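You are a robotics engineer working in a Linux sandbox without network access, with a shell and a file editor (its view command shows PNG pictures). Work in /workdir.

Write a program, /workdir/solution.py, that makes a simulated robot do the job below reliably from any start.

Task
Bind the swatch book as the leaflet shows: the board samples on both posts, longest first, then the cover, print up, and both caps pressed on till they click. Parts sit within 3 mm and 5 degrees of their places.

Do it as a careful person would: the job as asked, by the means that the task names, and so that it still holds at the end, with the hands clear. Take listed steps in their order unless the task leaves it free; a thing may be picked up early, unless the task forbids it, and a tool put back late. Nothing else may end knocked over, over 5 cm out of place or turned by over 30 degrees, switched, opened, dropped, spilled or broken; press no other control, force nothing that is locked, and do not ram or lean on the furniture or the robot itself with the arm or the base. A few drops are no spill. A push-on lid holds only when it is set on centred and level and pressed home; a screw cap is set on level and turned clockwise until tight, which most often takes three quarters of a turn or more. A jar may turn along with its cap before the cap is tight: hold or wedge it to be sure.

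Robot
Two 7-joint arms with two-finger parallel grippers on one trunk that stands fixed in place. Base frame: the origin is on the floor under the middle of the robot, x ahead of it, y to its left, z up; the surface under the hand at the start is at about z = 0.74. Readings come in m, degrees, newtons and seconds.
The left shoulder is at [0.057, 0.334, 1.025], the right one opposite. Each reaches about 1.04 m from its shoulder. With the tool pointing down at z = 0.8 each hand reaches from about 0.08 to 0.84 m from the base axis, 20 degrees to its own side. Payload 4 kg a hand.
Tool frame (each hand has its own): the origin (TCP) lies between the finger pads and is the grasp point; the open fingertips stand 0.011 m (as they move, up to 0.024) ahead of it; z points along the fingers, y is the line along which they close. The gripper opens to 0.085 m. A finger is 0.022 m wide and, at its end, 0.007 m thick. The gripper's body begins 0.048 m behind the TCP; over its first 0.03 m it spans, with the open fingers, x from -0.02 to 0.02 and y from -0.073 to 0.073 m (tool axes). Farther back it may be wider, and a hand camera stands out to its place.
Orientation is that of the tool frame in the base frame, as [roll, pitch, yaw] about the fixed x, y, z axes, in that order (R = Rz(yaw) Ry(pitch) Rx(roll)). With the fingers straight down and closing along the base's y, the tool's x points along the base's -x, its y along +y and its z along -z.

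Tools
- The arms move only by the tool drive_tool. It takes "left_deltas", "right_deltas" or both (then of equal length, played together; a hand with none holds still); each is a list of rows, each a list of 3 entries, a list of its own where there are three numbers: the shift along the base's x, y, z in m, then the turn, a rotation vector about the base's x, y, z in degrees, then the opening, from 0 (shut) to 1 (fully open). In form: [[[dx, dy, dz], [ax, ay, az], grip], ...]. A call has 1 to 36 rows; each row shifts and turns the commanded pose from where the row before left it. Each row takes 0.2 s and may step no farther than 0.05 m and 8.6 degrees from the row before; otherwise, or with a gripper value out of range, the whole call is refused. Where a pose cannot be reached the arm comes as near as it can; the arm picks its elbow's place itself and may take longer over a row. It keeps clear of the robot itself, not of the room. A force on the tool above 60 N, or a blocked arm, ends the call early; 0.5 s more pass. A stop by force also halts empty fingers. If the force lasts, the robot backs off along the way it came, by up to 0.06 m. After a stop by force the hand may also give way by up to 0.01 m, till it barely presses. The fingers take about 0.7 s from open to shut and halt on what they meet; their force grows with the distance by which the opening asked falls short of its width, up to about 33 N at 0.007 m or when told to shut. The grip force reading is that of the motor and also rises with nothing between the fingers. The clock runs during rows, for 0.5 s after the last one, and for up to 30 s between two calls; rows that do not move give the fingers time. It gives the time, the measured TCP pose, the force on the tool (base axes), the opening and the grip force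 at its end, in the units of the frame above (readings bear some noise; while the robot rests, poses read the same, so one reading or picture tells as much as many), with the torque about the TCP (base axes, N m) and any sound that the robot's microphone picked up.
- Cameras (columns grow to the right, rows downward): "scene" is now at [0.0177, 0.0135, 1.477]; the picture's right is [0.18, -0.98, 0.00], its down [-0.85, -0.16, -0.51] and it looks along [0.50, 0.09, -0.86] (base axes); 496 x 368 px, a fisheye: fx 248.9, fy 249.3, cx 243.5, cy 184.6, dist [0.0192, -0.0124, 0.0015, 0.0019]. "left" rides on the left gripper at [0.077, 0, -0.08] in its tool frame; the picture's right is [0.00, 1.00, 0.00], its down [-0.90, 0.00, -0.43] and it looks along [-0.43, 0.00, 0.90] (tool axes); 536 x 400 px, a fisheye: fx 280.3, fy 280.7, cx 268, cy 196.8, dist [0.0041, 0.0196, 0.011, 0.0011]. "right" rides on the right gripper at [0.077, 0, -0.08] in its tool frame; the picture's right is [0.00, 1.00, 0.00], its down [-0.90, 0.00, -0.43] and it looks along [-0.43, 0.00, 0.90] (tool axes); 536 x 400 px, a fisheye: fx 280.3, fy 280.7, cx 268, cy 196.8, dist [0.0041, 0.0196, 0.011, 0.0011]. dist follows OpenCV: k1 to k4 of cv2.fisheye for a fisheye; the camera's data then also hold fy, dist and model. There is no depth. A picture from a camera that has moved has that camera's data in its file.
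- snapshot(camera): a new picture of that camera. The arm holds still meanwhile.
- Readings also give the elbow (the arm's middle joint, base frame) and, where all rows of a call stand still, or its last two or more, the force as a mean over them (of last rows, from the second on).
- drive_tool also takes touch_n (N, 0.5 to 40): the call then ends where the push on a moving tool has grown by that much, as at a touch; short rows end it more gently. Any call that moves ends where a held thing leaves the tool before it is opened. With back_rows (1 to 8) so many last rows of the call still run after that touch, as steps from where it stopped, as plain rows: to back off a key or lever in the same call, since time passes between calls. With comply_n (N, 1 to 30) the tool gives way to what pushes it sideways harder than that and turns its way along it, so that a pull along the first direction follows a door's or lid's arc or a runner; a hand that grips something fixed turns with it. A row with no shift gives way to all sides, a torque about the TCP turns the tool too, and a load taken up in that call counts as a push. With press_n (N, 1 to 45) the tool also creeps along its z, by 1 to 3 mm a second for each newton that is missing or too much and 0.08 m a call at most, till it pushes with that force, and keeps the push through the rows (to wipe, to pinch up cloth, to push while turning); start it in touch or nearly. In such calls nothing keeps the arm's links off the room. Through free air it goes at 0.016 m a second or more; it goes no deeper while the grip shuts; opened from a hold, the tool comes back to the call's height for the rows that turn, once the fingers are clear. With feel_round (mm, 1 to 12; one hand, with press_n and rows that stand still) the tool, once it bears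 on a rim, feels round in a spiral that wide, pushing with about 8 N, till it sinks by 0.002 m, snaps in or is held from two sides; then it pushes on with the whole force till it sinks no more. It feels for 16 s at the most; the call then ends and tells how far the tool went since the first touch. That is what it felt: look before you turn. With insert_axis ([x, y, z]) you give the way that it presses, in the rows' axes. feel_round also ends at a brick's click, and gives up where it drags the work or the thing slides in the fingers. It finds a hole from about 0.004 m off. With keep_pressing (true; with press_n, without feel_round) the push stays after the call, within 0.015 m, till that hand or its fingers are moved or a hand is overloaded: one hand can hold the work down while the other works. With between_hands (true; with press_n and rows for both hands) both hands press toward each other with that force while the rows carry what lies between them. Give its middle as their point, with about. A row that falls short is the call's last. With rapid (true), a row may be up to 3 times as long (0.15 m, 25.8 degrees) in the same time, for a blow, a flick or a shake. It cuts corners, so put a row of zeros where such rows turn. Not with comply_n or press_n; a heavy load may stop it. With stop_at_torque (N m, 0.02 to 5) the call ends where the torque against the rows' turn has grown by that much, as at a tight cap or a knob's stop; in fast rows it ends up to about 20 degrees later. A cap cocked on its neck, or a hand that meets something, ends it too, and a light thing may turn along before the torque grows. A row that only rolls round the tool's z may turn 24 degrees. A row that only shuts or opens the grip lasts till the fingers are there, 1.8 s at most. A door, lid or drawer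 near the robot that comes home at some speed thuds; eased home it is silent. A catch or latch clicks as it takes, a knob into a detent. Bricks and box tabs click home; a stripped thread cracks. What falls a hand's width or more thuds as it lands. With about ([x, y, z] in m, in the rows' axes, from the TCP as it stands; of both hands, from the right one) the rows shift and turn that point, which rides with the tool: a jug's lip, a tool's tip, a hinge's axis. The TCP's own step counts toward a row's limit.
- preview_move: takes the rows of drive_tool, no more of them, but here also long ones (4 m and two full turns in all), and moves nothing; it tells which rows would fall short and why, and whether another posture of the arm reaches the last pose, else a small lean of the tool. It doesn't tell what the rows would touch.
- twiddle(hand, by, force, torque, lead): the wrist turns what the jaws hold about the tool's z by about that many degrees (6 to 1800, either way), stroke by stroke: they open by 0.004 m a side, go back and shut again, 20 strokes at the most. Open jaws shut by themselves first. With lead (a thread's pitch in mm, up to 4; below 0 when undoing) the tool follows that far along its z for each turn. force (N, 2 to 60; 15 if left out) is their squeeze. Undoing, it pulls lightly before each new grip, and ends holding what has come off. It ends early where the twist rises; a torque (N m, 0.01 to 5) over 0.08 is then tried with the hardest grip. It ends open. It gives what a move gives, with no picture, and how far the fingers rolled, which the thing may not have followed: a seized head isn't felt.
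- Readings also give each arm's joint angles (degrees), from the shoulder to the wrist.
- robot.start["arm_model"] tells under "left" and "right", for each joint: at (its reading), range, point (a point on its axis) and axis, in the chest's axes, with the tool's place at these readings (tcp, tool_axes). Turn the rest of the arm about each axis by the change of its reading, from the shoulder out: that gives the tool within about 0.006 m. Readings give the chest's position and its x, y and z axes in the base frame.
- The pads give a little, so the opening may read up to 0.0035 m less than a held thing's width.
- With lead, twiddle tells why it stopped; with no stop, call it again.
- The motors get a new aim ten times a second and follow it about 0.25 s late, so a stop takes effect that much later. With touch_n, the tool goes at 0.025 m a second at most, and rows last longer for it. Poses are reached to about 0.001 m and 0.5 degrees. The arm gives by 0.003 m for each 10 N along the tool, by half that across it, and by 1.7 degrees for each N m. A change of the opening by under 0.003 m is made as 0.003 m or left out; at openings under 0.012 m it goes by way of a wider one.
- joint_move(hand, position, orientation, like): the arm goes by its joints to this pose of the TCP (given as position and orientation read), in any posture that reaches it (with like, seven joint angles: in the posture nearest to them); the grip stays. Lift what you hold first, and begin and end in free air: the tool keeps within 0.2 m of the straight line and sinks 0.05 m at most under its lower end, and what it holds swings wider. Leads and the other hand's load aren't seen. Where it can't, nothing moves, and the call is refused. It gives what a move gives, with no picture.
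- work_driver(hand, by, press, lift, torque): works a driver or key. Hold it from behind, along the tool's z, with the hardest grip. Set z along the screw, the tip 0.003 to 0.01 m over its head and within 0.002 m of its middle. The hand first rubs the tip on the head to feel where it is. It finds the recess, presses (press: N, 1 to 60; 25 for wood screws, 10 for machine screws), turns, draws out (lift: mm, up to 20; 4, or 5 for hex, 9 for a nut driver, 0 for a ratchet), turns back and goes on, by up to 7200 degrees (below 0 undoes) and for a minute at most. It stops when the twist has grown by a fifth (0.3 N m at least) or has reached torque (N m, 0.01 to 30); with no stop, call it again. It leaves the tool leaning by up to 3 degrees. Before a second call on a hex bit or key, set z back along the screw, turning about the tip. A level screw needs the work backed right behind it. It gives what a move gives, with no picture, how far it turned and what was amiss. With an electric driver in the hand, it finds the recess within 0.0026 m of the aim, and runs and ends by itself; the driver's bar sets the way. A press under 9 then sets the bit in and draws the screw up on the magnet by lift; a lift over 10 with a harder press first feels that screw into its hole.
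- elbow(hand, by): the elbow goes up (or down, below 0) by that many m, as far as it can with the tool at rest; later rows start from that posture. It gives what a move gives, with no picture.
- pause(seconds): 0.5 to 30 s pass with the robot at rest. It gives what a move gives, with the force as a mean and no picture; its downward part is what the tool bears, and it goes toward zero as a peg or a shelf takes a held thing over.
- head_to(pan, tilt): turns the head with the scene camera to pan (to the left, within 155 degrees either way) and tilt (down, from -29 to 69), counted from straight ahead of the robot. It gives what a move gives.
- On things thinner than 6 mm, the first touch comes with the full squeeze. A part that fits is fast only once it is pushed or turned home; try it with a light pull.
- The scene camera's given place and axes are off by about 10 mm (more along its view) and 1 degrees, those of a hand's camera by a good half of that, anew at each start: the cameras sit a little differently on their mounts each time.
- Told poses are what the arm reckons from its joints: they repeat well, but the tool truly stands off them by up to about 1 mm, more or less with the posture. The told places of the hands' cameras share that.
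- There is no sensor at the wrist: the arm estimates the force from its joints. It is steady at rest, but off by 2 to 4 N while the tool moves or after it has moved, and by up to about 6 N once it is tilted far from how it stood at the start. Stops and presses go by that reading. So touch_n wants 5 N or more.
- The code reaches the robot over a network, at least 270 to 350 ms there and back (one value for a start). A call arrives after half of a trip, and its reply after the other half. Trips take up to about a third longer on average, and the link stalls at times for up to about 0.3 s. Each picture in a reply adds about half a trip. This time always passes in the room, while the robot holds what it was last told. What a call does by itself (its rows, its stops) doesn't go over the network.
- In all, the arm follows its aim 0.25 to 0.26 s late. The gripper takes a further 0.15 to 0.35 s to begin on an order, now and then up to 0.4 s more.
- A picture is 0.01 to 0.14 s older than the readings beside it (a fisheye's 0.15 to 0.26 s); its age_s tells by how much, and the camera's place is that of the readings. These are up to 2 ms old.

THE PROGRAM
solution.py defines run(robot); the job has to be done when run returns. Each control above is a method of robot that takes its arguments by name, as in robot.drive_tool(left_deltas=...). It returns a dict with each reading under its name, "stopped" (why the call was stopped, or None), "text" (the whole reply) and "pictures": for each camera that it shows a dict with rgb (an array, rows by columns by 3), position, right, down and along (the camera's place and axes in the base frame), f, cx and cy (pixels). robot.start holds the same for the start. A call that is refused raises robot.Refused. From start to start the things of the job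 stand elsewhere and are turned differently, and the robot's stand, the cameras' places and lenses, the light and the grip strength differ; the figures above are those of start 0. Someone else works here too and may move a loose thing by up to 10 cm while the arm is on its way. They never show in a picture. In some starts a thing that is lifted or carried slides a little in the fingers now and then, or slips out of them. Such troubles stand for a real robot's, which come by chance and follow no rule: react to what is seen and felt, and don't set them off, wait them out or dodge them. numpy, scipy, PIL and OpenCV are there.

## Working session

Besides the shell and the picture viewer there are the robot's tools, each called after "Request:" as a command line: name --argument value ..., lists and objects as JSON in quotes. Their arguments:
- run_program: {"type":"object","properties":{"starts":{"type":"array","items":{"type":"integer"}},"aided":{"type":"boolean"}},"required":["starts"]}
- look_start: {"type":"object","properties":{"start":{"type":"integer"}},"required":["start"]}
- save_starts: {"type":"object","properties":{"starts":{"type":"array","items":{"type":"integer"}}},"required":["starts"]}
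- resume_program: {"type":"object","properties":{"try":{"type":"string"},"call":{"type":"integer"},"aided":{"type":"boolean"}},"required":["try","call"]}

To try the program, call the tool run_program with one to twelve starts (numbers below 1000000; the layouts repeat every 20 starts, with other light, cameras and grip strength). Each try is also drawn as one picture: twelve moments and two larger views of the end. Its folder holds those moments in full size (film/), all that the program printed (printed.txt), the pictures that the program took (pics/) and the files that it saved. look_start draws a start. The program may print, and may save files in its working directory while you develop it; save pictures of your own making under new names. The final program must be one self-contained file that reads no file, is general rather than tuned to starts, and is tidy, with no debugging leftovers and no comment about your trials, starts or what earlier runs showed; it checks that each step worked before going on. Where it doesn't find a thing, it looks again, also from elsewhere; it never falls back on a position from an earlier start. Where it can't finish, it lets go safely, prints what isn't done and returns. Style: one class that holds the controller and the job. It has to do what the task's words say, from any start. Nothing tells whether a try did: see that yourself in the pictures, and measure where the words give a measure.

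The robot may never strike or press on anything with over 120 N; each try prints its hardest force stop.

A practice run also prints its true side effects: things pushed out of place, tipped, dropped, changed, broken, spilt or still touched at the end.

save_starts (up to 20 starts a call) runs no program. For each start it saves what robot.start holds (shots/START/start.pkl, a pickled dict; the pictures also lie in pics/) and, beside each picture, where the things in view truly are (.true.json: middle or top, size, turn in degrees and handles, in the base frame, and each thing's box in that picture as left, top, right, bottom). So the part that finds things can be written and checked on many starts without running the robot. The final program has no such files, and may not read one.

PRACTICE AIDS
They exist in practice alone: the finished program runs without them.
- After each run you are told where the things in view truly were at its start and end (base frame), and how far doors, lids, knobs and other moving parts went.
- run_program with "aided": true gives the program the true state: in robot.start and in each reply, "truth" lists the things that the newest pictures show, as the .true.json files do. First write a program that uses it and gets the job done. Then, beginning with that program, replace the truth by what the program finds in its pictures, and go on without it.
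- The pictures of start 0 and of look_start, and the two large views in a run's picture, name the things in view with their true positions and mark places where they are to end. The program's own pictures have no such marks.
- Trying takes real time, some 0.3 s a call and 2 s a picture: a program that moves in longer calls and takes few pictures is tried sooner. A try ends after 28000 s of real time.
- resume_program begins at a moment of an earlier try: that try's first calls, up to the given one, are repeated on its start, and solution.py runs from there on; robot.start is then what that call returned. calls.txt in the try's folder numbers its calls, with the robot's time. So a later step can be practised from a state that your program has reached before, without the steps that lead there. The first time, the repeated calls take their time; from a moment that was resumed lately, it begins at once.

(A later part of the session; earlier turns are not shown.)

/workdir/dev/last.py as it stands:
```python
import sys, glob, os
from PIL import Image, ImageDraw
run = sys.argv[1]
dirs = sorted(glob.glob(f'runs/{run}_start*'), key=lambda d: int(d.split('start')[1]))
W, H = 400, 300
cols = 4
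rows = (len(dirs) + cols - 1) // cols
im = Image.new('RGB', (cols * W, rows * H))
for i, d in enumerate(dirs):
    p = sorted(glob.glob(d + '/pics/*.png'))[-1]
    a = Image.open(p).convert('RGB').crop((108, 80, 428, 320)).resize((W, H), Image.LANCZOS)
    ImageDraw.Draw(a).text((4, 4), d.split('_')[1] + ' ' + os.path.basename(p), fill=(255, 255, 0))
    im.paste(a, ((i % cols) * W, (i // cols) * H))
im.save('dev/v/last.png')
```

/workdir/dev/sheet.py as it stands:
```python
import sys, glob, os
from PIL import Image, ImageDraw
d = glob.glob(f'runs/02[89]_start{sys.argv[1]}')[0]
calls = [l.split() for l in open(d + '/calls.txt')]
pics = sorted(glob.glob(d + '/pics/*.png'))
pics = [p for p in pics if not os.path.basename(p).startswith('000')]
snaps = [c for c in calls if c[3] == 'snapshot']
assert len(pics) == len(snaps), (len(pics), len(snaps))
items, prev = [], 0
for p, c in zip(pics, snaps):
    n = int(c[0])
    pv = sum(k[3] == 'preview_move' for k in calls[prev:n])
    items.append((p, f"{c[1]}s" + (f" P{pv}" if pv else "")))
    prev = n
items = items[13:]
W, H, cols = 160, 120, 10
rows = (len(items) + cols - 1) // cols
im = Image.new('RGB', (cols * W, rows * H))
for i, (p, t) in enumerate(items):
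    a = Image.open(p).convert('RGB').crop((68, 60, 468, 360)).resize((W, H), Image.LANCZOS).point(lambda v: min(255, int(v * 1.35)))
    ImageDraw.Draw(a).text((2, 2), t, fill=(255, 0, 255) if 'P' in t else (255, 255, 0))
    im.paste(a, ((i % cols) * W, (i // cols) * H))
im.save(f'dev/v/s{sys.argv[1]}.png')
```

View /workdir/dev/v/last.png

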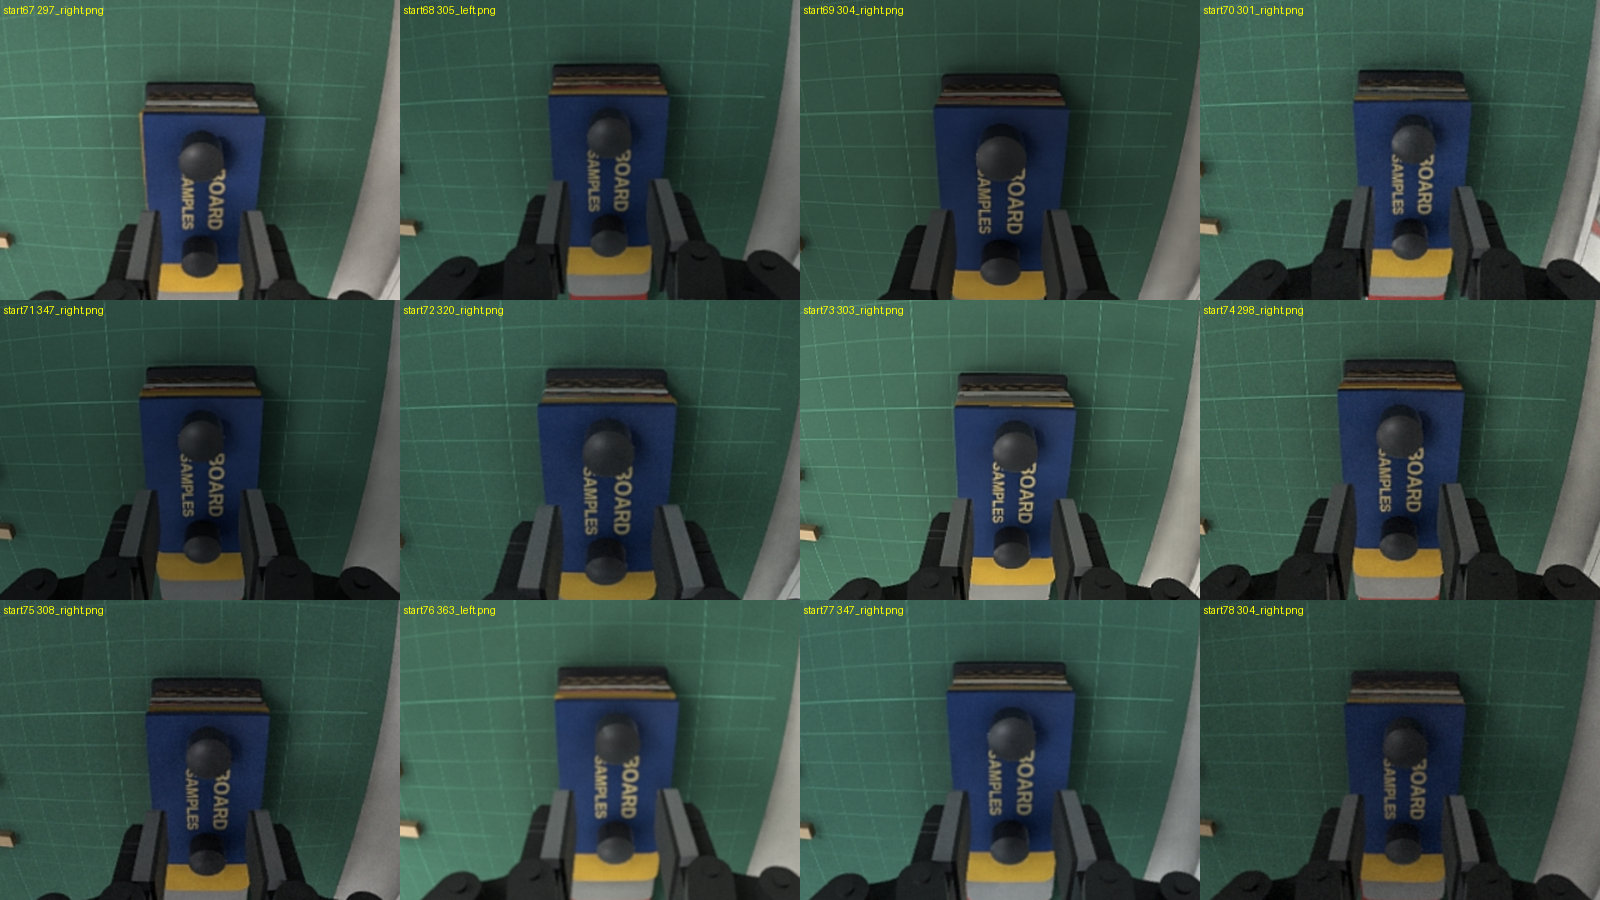

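View /workdir/dev/v/s71.png

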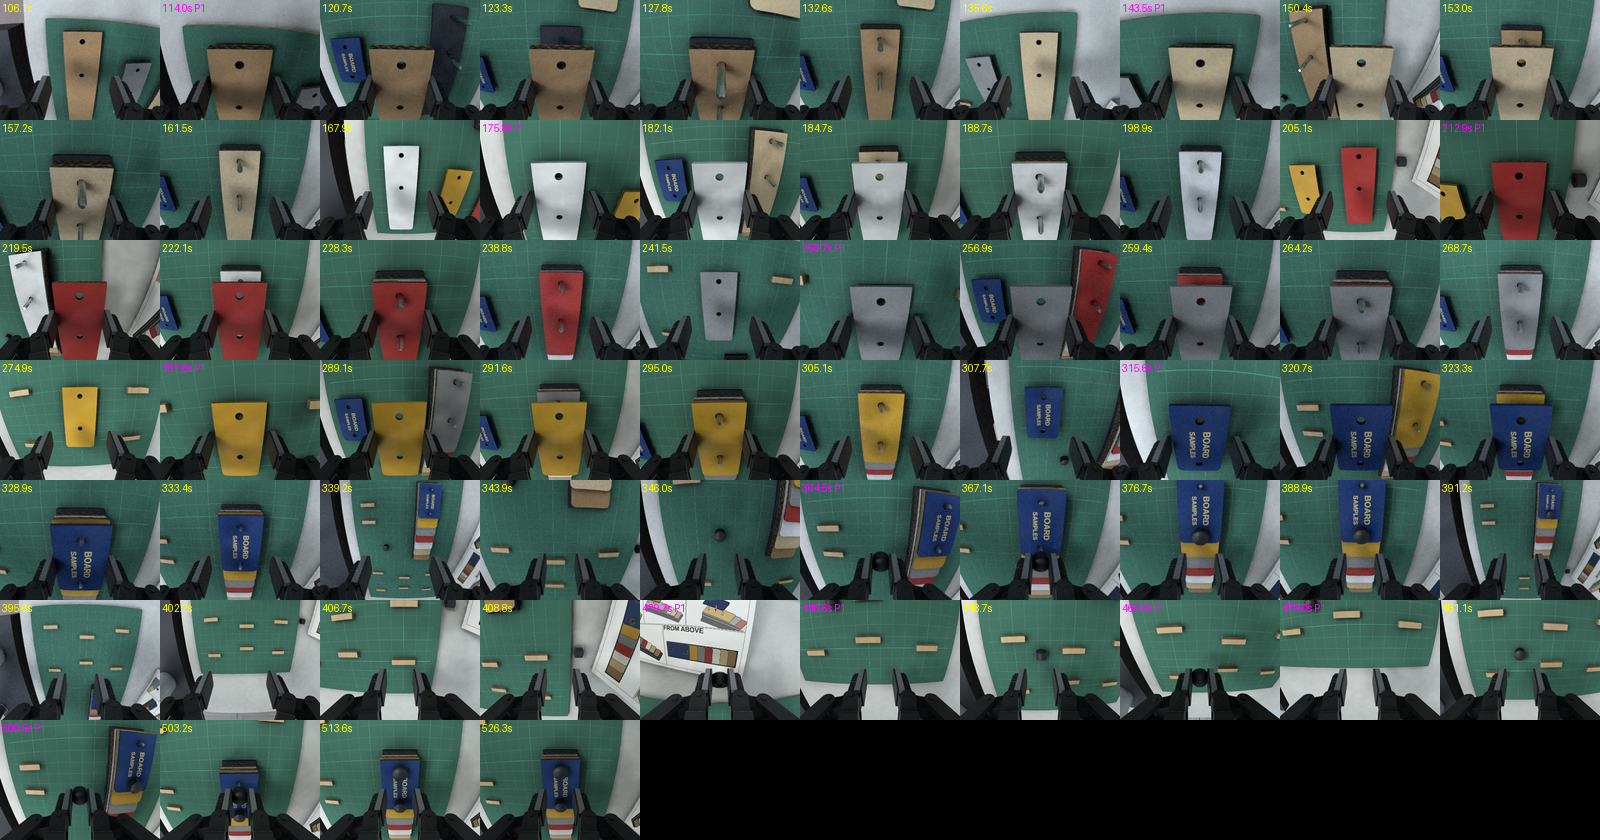

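View /workdir/dev/v/s76.png

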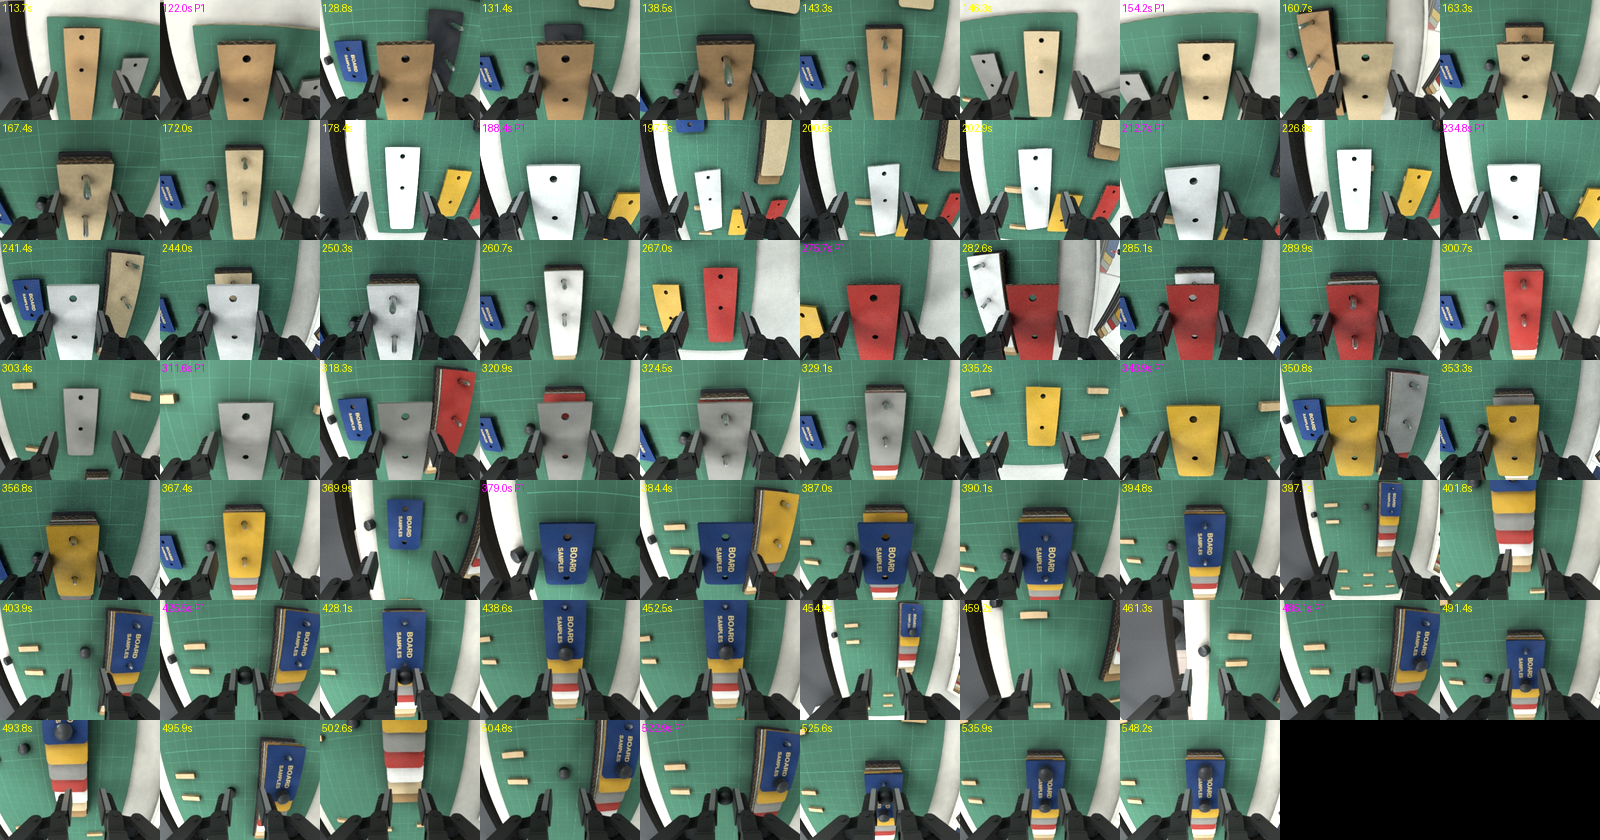

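View /workdir/dev/v/s77.png

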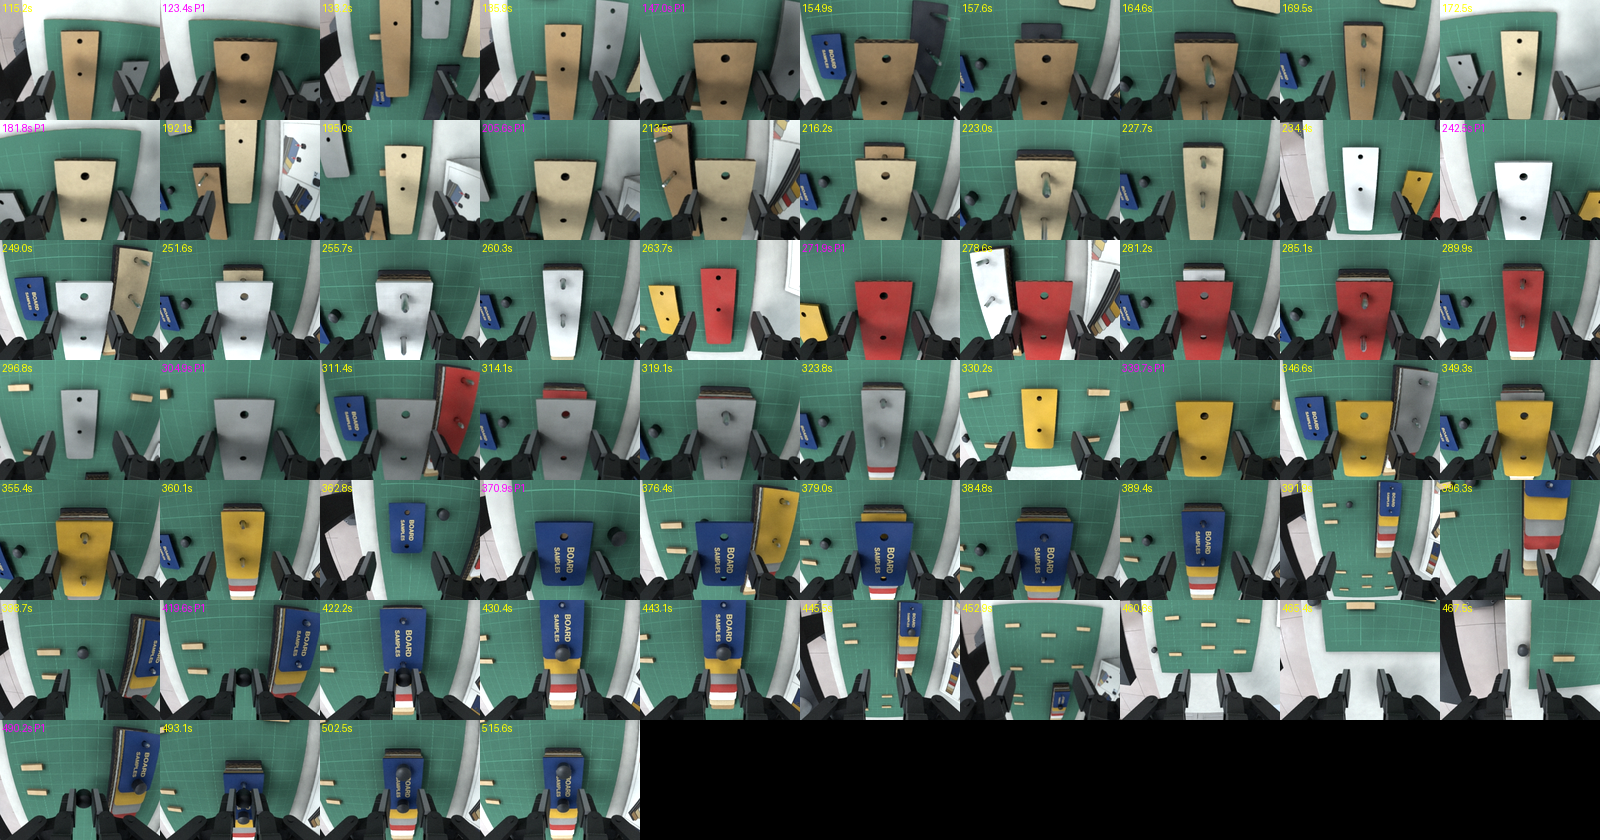

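Request:
run_program --starts '[79,80,81,82,83,84,85,86]'

```text
start 79: the program ran to its end; ended at 543 s after 311 calls; force stops 0; side effects: none; picture: runs/029_start79/film.png
truly, at the start (base frame, m): honeycomb board sample middle [0.297, 0.15, 0.761], turned -88.0 degrees; double wall board sample middle [0.497, 0.15, 0.759], turned -92.0 degrees; foam board sample middle [0.297, -0.35, 0.758], turned -89.0 degrees; red flute board sample middle [0.497, -0.35, 0.758], turned -91.0 degrees; grey chip board sample middle [0.397, 0.15, 0.758], turned -87.0 degrees; gold foil board sample middle [0.397, -0.35, 0.758], turned -93.0 degrees; swatch book cover middle [0.287, -0.07, 0.758], turned -90.0 degrees; post cap middle [0.31, -0.001, 0.755], turned -14.0 degrees; post cap middle [0.225, -0.173, 0.747], turned 161.0 degrees; swatch book leaflet middle [0.724, 0.002, 0.873], turned -79.0 degrees; swatch book back middle [0.447, -0.1, 0.777], turned -90.0 degrees; swatch work board middle [0.397, -0.1, 0.748], turned -90.0 degrees
truly, at the end (base frame, m): honeycomb board sample middle [0.449, -0.1, 0.761], turned -90.0 degrees; double wall board sample middle [0.448, -0.088, 0.769], turned -90.0 degrees; foam board sample middle [0.449, -0.076, 0.775], turned -90.0 degrees; red flute board sample middle [0.449, -0.063, 0.78], turned -90.0 degrees; grey chip board sample middle [0.448, -0.052, 0.783], turned -90.0 degrees; gold foil board sample middle [0.449, -0.039, 0.787], turned -90.0 degrees; swatch book cover middle [0.448, -0.026, 0.792], turned -90.0 degrees; post cap middle [0.448, -0.054, 0.804], turned -14.0 degrees; post cap middle [0.448, 0.002, 0.804], turned -110.0 degrees; yellow t-shirt middle [0.451, 0.609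, 0.77], its own corners (two of the hem, then the upper outer ends) [[0.421, 0.597, 0.751], [0.446, 0.592, 0.741], [0.511, 0.524, 0.741], [0.427, 0.71, 0.742]], the middle of its top edge [0.497, 0.627, 0.742], 22% lying open; swatch book back middle [0.448, -0.1, 0.777], turned -90.0 degrees; swatch work board middle [0.397, -0.1, 0.748], turned -90.0 degrees
The swatch book is bound.

start 80: the program ran to its end; ended at 459 s after 262 calls; force stops 0; side effects: none; picture: runs/029_start80/film.png
truly, at the start (base frame, m): honeycomb board sample middle [0.397, 0.25, 0.761], turned -88.0 degrees; double wall board sample middle [0.597, 0.25, 0.759], turned -92.0 degrees; foam board sample middle [0.397, -0.25, 0.758], turned -89.0 degrees; red flute board sample middle [0.597, -0.25, 0.758], turned -91.0 degrees; grey chip board sample middle [0.497, 0.25, 0.758], turned -87.0 degrees; gold foil board sample middle [0.497, -0.25, 0.758], turned -93.0 degrees; swatch book cover middle [0.387, 0.03, 0.758], turned -90.0 degrees; post cap middle [0.484, -0.043, 0.755], turned -152.0 degrees; post cap middle [0.355, -0.103, 0.755], turned -170.0 degrees; swatch book back middle [0.547, 0.0, 0.777], turned -90.0 degrees; swatch work board middle [0.497, 0.0, 0.748], turned -90.0 degrees; swatch book leaflet middle [0.827, -0.001, 0.873], turned -81.0 degrees
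truly, at the end (base frame, m): honeycomb board sample middle [0.55, 0.002, 0.761], turned -90.0 degrees; double wall board sample middle [0.549, 0.013, 0.769], turned -90.0 degrees; foam board sample middle [0.549, 0.026, 0.775], turned -91.0 degrees; red flute board sample middle [0.55, 0.037, 0.78], turned -91.0 degrees; grey chip board sample middle [0.551, 0.049, 0.783], turned -90.0 degrees; gold foil board sample middle [0.55, 0.062, 0.787], turned -90.0 degrees; swatch book cover middle [0.55, 0.076, 0.792], turned -90.0 degrees; post cap middle [0.55, 0.048, 0.804], turned -154.0 degrees; yellow t-shirt middle [0.551, 0.709, 0.77], its own corners (two of the hem, then the upper outer ends) [[0.521, 0.697, 0.751], [0.546, 0.692, 0.741], [0.611, 0.624, 0.741], [0.527, 0.81, 0.742]], the middle of its top edge [0.597, 0.727, 0.742], 22% lying open
The swatch book is bound.

start 81: the program ran to its end; ended at 458 s after 262 calls; force stops 0; side effects: none; picture: runs/029_start81/film.png
truly, at the start (base frame, m): honeycomb board sample middle [0.297, 0.25, 0.761], turned -88.0 degrees; double wall board sample middle [0.497, 0.25, 0.759], turned -92.0 degrees; foam board sample middle [0.297, -0.25, 0.758], turned -89.0 degrees; red flute board sample middle [0.497, -0.25, 0.758], turned -91.0 degrees; grey chip board sample middle [0.397, 0.25, 0.758], turned -87.0 degrees; gold foil board sample middle [0.397, -0.25, 0.758], turned -93.0 degrees; swatch book cover middle [0.287, 0.03, 0.758], turned -90.0 degrees; post cap middle [0.346, 0.064, 0.755], turned -128.0 degrees; post cap middle [0.554, -0.151, 0.755], turned 152.0 degrees; swatch book back middle [0.447, 0.0, 0.777], turned -90.0 degrees; swatch work board middle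 [0.397, 0.0, 0.748], turned -90.0 degrees; swatch book leaflet middle [0.687, 0.057, 0.873], turned -88.0 degrees
truly, at the end (base frame, m): honeycomb board sample middle [0.447, 0.0, 0.761], turned -90.0 degrees; double wall board sample middle [0.447, 0.012, 0.769], turned -90.0 degrees; foam board sample middle [0.448, 0.024, 0.775], turned -90.0 degrees; red flute board sample middle [0.448, 0.036, 0.78], turned -90.0 degrees; grey chip board sample middle [0.448, 0.047, 0.783], turned -90.0 degrees; gold foil board sample middle [0.448, 0.06, 0.787], turned -90.0 degrees; swatch book cover middle [0.448, 0.074, 0.792], turned -90.0 degrees; post cap middle [0.448, 0.046, 0.804], turned -129.0 degrees; yellow t-shirt middle [0.452, 0.709, 0.77], its own corners (two of the hem, then the upper outer ends) [[0.421, 0.696, 0.751], [0.446, 0.692, 0.741], [0.511, 0.624, 0.741], [0.428, 0.809, 0.742]], the middle of its top edge [0.497, 0.726, 0.742], 22% lying open
The swatch book is bound.

start 82: the program ran to its end; ended at 492 s after 290 calls; force stops 0; side effects: none; picture: runs/029_start82/film.png
truly, at the start (base frame, m): honeycomb board sample middle [0.397, 0.25, 0.761], turned -88.0 degrees; double wall board sample middle [0.597, 0.25, 0.759], turned -92.0 degrees; foam board sample middle [0.397, -0.25, 0.758], turned -89.0 degrees; red flute board sample middle [0.597, -0.25, 0.758], turned -91.0 degrees; grey chip board sample middle [0.497, 0.25, 0.758], turned -87.0 degrees; gold foil board sample middle [0.497, -0.25, 0.758], turned -93.0 degrees; swatch book cover middle [0.387, 0.03, 0.758], turned -90.0 degrees; post cap middle [0.451, 0.098, 0.755], turned -57.0 degrees; post cap middle [0.323, 0.104, 0.747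], turned -109.0 degrees; swatch work board middle [0.497, 0.0, 0.748], turned -90.0 degrees; swatch book back middle [0.547, 0.0, 0.777], turned -90.0 degrees; swatch book leaflet middle [0.812, 0.107, 0.873], turned -89.0 degrees
truly, at the end (base frame, m): honeycomb board sample middle [0.548, 0.0, 0.761], turned -90.0 degrees; double wall board sample middle [0.548, 0.012, 0.769], turned -90.0 degrees; foam board sample middle [0.548, 0.024, 0.775], turned -90.0 degrees; red flute board sample middle [0.549, 0.036, 0.78], turned -89.0 degrees; grey chip board sample middle [0.549, 0.047, 0.783], turned -90.0 degrees; gold foil board sample middle [0.548, 0.06, 0.787], turned -90.0 degrees; swatch book cover middle [0.549, 0.075, 0.792], turned -89.0 degrees; post cap middle [0.548, 0.046, 0.804], turned -58.0 degrees; post cap middle [0.548, 0.102, 0.804], turned -19.0 degrees; yellow t-shirt middle [0.551, 0.709, 0.77], its own corners (two of the hem, then the upper outer ends) [[0.521, 0.697, 0.751], [0.546, 0.692, 0.741], [0.611, 0.624, 0.741], [0.527, 0.81, 0.742]], the middle of its top edge [0.597, 0.727, 0.742], 22% lying open
The swatch book is bound.

start 83: the program ran to its end; ended at 463 s after 270 calls; force stops 0; side effects: none; picture: runs/029_start83/film.png
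truly, at the start (base frame, m): honeycomb board sample middle [0.397, 0.25, 0.761], turned -88.0 degrees; double wall board sample middle [0.597, 0.25, 0.759], turned -92.0 degrees; foam board sample middle [0.397, -0.25, 0.758], turned -89.0 degrees; red flute board sample middle [0.597, -0.25, 0.758], turned -91.0 degrees; grey chip board sample middle [0.497, 0.25, 0.758], turned -87.0 degrees; gold foil board sample middle [0.497, -0.25, 0.758], turned -93.0 degrees; swatch book cover middle [0.387, 0.03, 0.758], turned -90.0 degrees; post cap middle [0.481, -0.046, 0.755], turned 36.0 degrees; post cap middle [0.65, 0.001, 0.755], turned 21.0 degrees; swatch work board middle [0.497, 0.0, 0.748], turned -90.0 degrees; swatch book back middle [0.547, 0.0, 0.777], turned -90.0 degrees; swatch book leaflet middle [0.815, 0.016, 0.873], turned -93.0 degrees
truly, at the end (base frame, m): honeycomb board sample middle [0.549, 0.001, 0.761], turned -90.0 degrees; double wall board sample middle [0.548, 0.012, 0.769], turned -90.0 degrees; foam board sample middle [0.549, 0.025, 0.775], turned -89.0 degrees; red flute board sample middle [0.55, 0.037, 0.78], turned -90.0 degrees; grey chip board sample middle [0.549, 0.049, 0.783], turned -90.0 degrees; gold foil board sample middle [0.549, 0.061, 0.787], turned -90.0 degrees; swatch book cover middle [0.549, 0.075, 0.792], turned -90.0 degrees; post cap middle [0.549, 0.047, 0.804], turned 37.0 degrees; post cap middle [0.549, 0.103, 0.804], turned -84.0 degrees; yellow t-shirt middle [0.551, 0.709, 0.77], its own corners (two of the hem, then the upper outer ends) [[0.521, 0.697, 0.751], [0.546, 0.692, 0.741], [0.611, 0.624, 0.741], [0.527, 0.81, 0.742]], the middle of its top edge [0.597, 0.727, 0.742], 22% lying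 open
The swatch book is bound.

start 84: the program ran to its end; ended at 506 s after 309 calls; force stops 0; side effects: none; picture: runs/029_start84/film.png
truly, at the start (base frame, m): honeycomb board sample middle [0.397, 0.25, 0.761], turned -88.0 degrees; double wall board sample middle [0.597, 0.25, 0.759], turned -92.0 degrees; foam board sample middle [0.397, -0.25, 0.758], turned -89.0 degrees; red flute board sample middle [0.597, -0.25, 0.758], turned -91.0 degrees; grey chip board sample middle [0.497, 0.25, 0.758], turned -87.0 degrees; gold foil board sample middle [0.497, -0.25, 0.758], turned -93.0 degrees; swatch book cover middle [0.387, 0.03, 0.758], turned -90.0 degrees; post cap middle [0.442, 0.009, 0.755], turned 44.0 degrees; post cap middle [0.34, 0.212, 0.755], turned -140.0 degrees; swatch work board middle [0.497, 0.0, 0.748], turned -90.0 degrees; swatch book back middle [0.547, 0.0, 0.777], turned -90.0 degrees; swatch book leaflet middle [0.818, 0.118, 0.873], turned -92.0 degrees
truly, at the end (base frame, m): honeycomb board sample middle [0.551, -0.002, 0.761], turned -91.0 degrees; double wall board sample middle [0.551, 0.01, 0.769], turned -91.0 degrees; foam board sample middle [0.552, 0.023, 0.775], turned -91.0 degrees; red flute board sample middle [0.553, 0.034, 0.78], turned -91.0 degrees; grey chip board sample middle [0.553, 0.046, 0.783], turned -91.0 degrees; gold foil board sample middle [0.553, 0.058, 0.787], turned -91.0 degrees; swatch book cover middle [0.553, 0.072, 0.792], turned -90.0 degrees; post cap middle [0.552, 0.044, 0.804], turned 43.0 degrees; post cap middle [0.554, 0.1, 0.804], turned -141.0 degrees; yellow t-shirt middle [0.551, 0.709, 0.77], its own corners (two of the hem, then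 the upper outer ends) [[0.521, 0.697, 0.751], [0.546, 0.692, 0.741], [0.611, 0.624, 0.741], [0.527, 0.81, 0.742]], the middle of its top edge [0.597, 0.727, 0.742], 22% lying open
The swatch book is bound.

start 85: the program ran to its end; ended at 451 s after 265 calls; force stops 0; side effects: none; picture: runs/029_start85/film.png
truly, at the start (base frame, m): honeycomb board sample middle [0.397, 0.15, 0.761], turned -88.0 degrees; double wall board sample middle [0.597, 0.15, 0.759], turned -92.0 degrees; foam board sample middle [0.397, -0.35, 0.758], turned -89.0 degrees; red flute board sample middle [0.597, -0.35, 0.758], turned -91.0 degrees; grey chip board sample middle [0.497, 0.15, 0.758], turned -87.0 degrees; gold foil board sample middle [0.497, -0.35, 0.758], turned -93.0 degrees; swatch book cover middle [0.387, -0.07, 0.758], turned -90.0 degrees; post cap middle [0.467, -0.033, 0.755], turned 32.0 degrees; post cap middle [0.324, -0.047, 0.747], turned 164.0 degrees; swatch book back middle [0.547, -0.1, 0.777], turned -90.0 degrees; swatch work board middle [0.497, -0.1, 0.748], turned -90.0 degrees; swatch book leaflet middle [0.821, -0.122, 0.873], turned -101.0 degrees
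truly, at the end (base frame, m): honeycomb board sample middle [0.55, -0.1, 0.761], turned -90.0 degrees; double wall board sample middle [0.549, -0.088, 0.769], turned -91.0 degrees; foam board sample middle [0.549, -0.076, 0.775], turned -91.0 degrees; red flute board sample middle [0.55, -0.063, 0.78], turned -90.0 degrees; grey chip board sample middle [0.549, -0.052, 0.783], turned -91.0 degrees; gold foil board sample middle [0.55, -0.04, 0.787], turned -90.0 degrees; swatch book cover middle [0.55, -0.026, 0.792], turned -90.0 degrees; post cap middle [0.55, -0.054, 0.804], turned 91.0 degrees; post cap middle [0.55, 0.002, 0.804], turned -106.0 degrees; yellow t-shirt middle [0.552, 0.609, 0.77], its own corners (two of the hem, then the upper outer ends) [[0.521, 0.596, 0.751], [0.546, 0.592, 0.741], [0.611, 0.524, 0.741], [0.528, 0.709, 0.742]], the middle of its top edge [0.597, 0.626, 0.742], 22% lying open; swatch work board middle [0.497, -0.1, 0.748], turned -90.0 degrees; swatch book back middle [0.549, -0.1, 0.777], turned -91.0 degrees
The swatch book is bound.

start 86: the program ran to its end; ended at 574 s after 310 calls; force stops 0; side effects: none; picture: runs/029_start86/film.png
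truly, at the start (base frame, m): honeycomb board sample middle [0.347, 0.35, 0.761], turned -88.0 degrees; double wall board sample middle [0.547, 0.35, 0.759], turned -92.0 degrees; foam board sample middle [0.347, -0.15, 0.758], turned -89.0 degrees; red flute board sample middle [0.547, -0.15, 0.758], turned -91.0 degrees; grey chip board sample middle [0.447, 0.35, 0.758], turned -87.0 degrees; gold foil board sample middle [0.447, -0.15, 0.758], turned -93.0 degrees; swatch book cover middle [0.337, 0.13, 0.758], turned -90.0 degrees; post cap middle [0.409, 0.146, 0.755], turned 8.0 degrees; post cap middle [0.256, 0.201, 0.747], turned -46.0 degrees; swatch work board middle [0.447, 0.1, 0.748], turned -90.0 degrees; swatch book back middle [0.497, 0.1, 0.777], turned -90.0 degrees; swatch book leaflet middle [0.761, 0.152, 0.873], turned -85.0 degrees
truly, at the end (base frame, m): honeycomb board sample middle [0.498, 0.098, 0.761], turned -90.0 degrees; double wall board sample middle [0.499, 0.11, 0.769], turned -90.0 degrees; foam board sample middle [0.5, 0.123, 0.775], turned -90.0 degrees; red flute board sample middle [0.498, 0.134, 0.78], turned -91.0 degrees; grey chip board sample middle [0.498, 0.146, 0.783], turned -90.0 degrees; gold foil board sample middle [0.499, 0.158, 0.787], turned -90.0 degrees; swatch book cover middle [0.499, 0.172, 0.792], turned -90.0 degrees; post cap middle [0.499, 0.144, 0.804], turned 8.0 degrees; post cap middle [0.499, 0.2, 0.804], turned 180.0 degrees; swatch work board middle [0.447, 0.1, 0.748], turned -90.0 degrees; swatch book back middle [0.498, 0.098, 0.777], turned -90.0 degrees
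The swatch book is bound.
```

```bash
cd /workdir && python3 dev/last.py 029; for d in runs/029_start*; do echo $d $(awk '{print $4}' $d/calls.txt | grep "preview\|snap" | sort | uniq -c | tr '\n' ' '); python3 dev/sheet.py ${d##*start}; done; cmp solution.py dev/final_v2.py && cmp solution.py runs/029_start86/solution.py && echo same
```

```text
runs/029_start79 13 preview_move 78 snapshot
runs/029_start80 9 preview_move 69 snapshot
runs/029_start81 9 preview_move 69 snapshot
runs/029_start82 10 preview_move 76 snapshot
runs/029_start83 9 preview_move 69 snapshot
runs/029_start84 12 preview_move 80 snapshot
runs/029_start85 9 preview_move 69 snapshot
runs/029_start86 16 preview_move 77 snapshot
same
```

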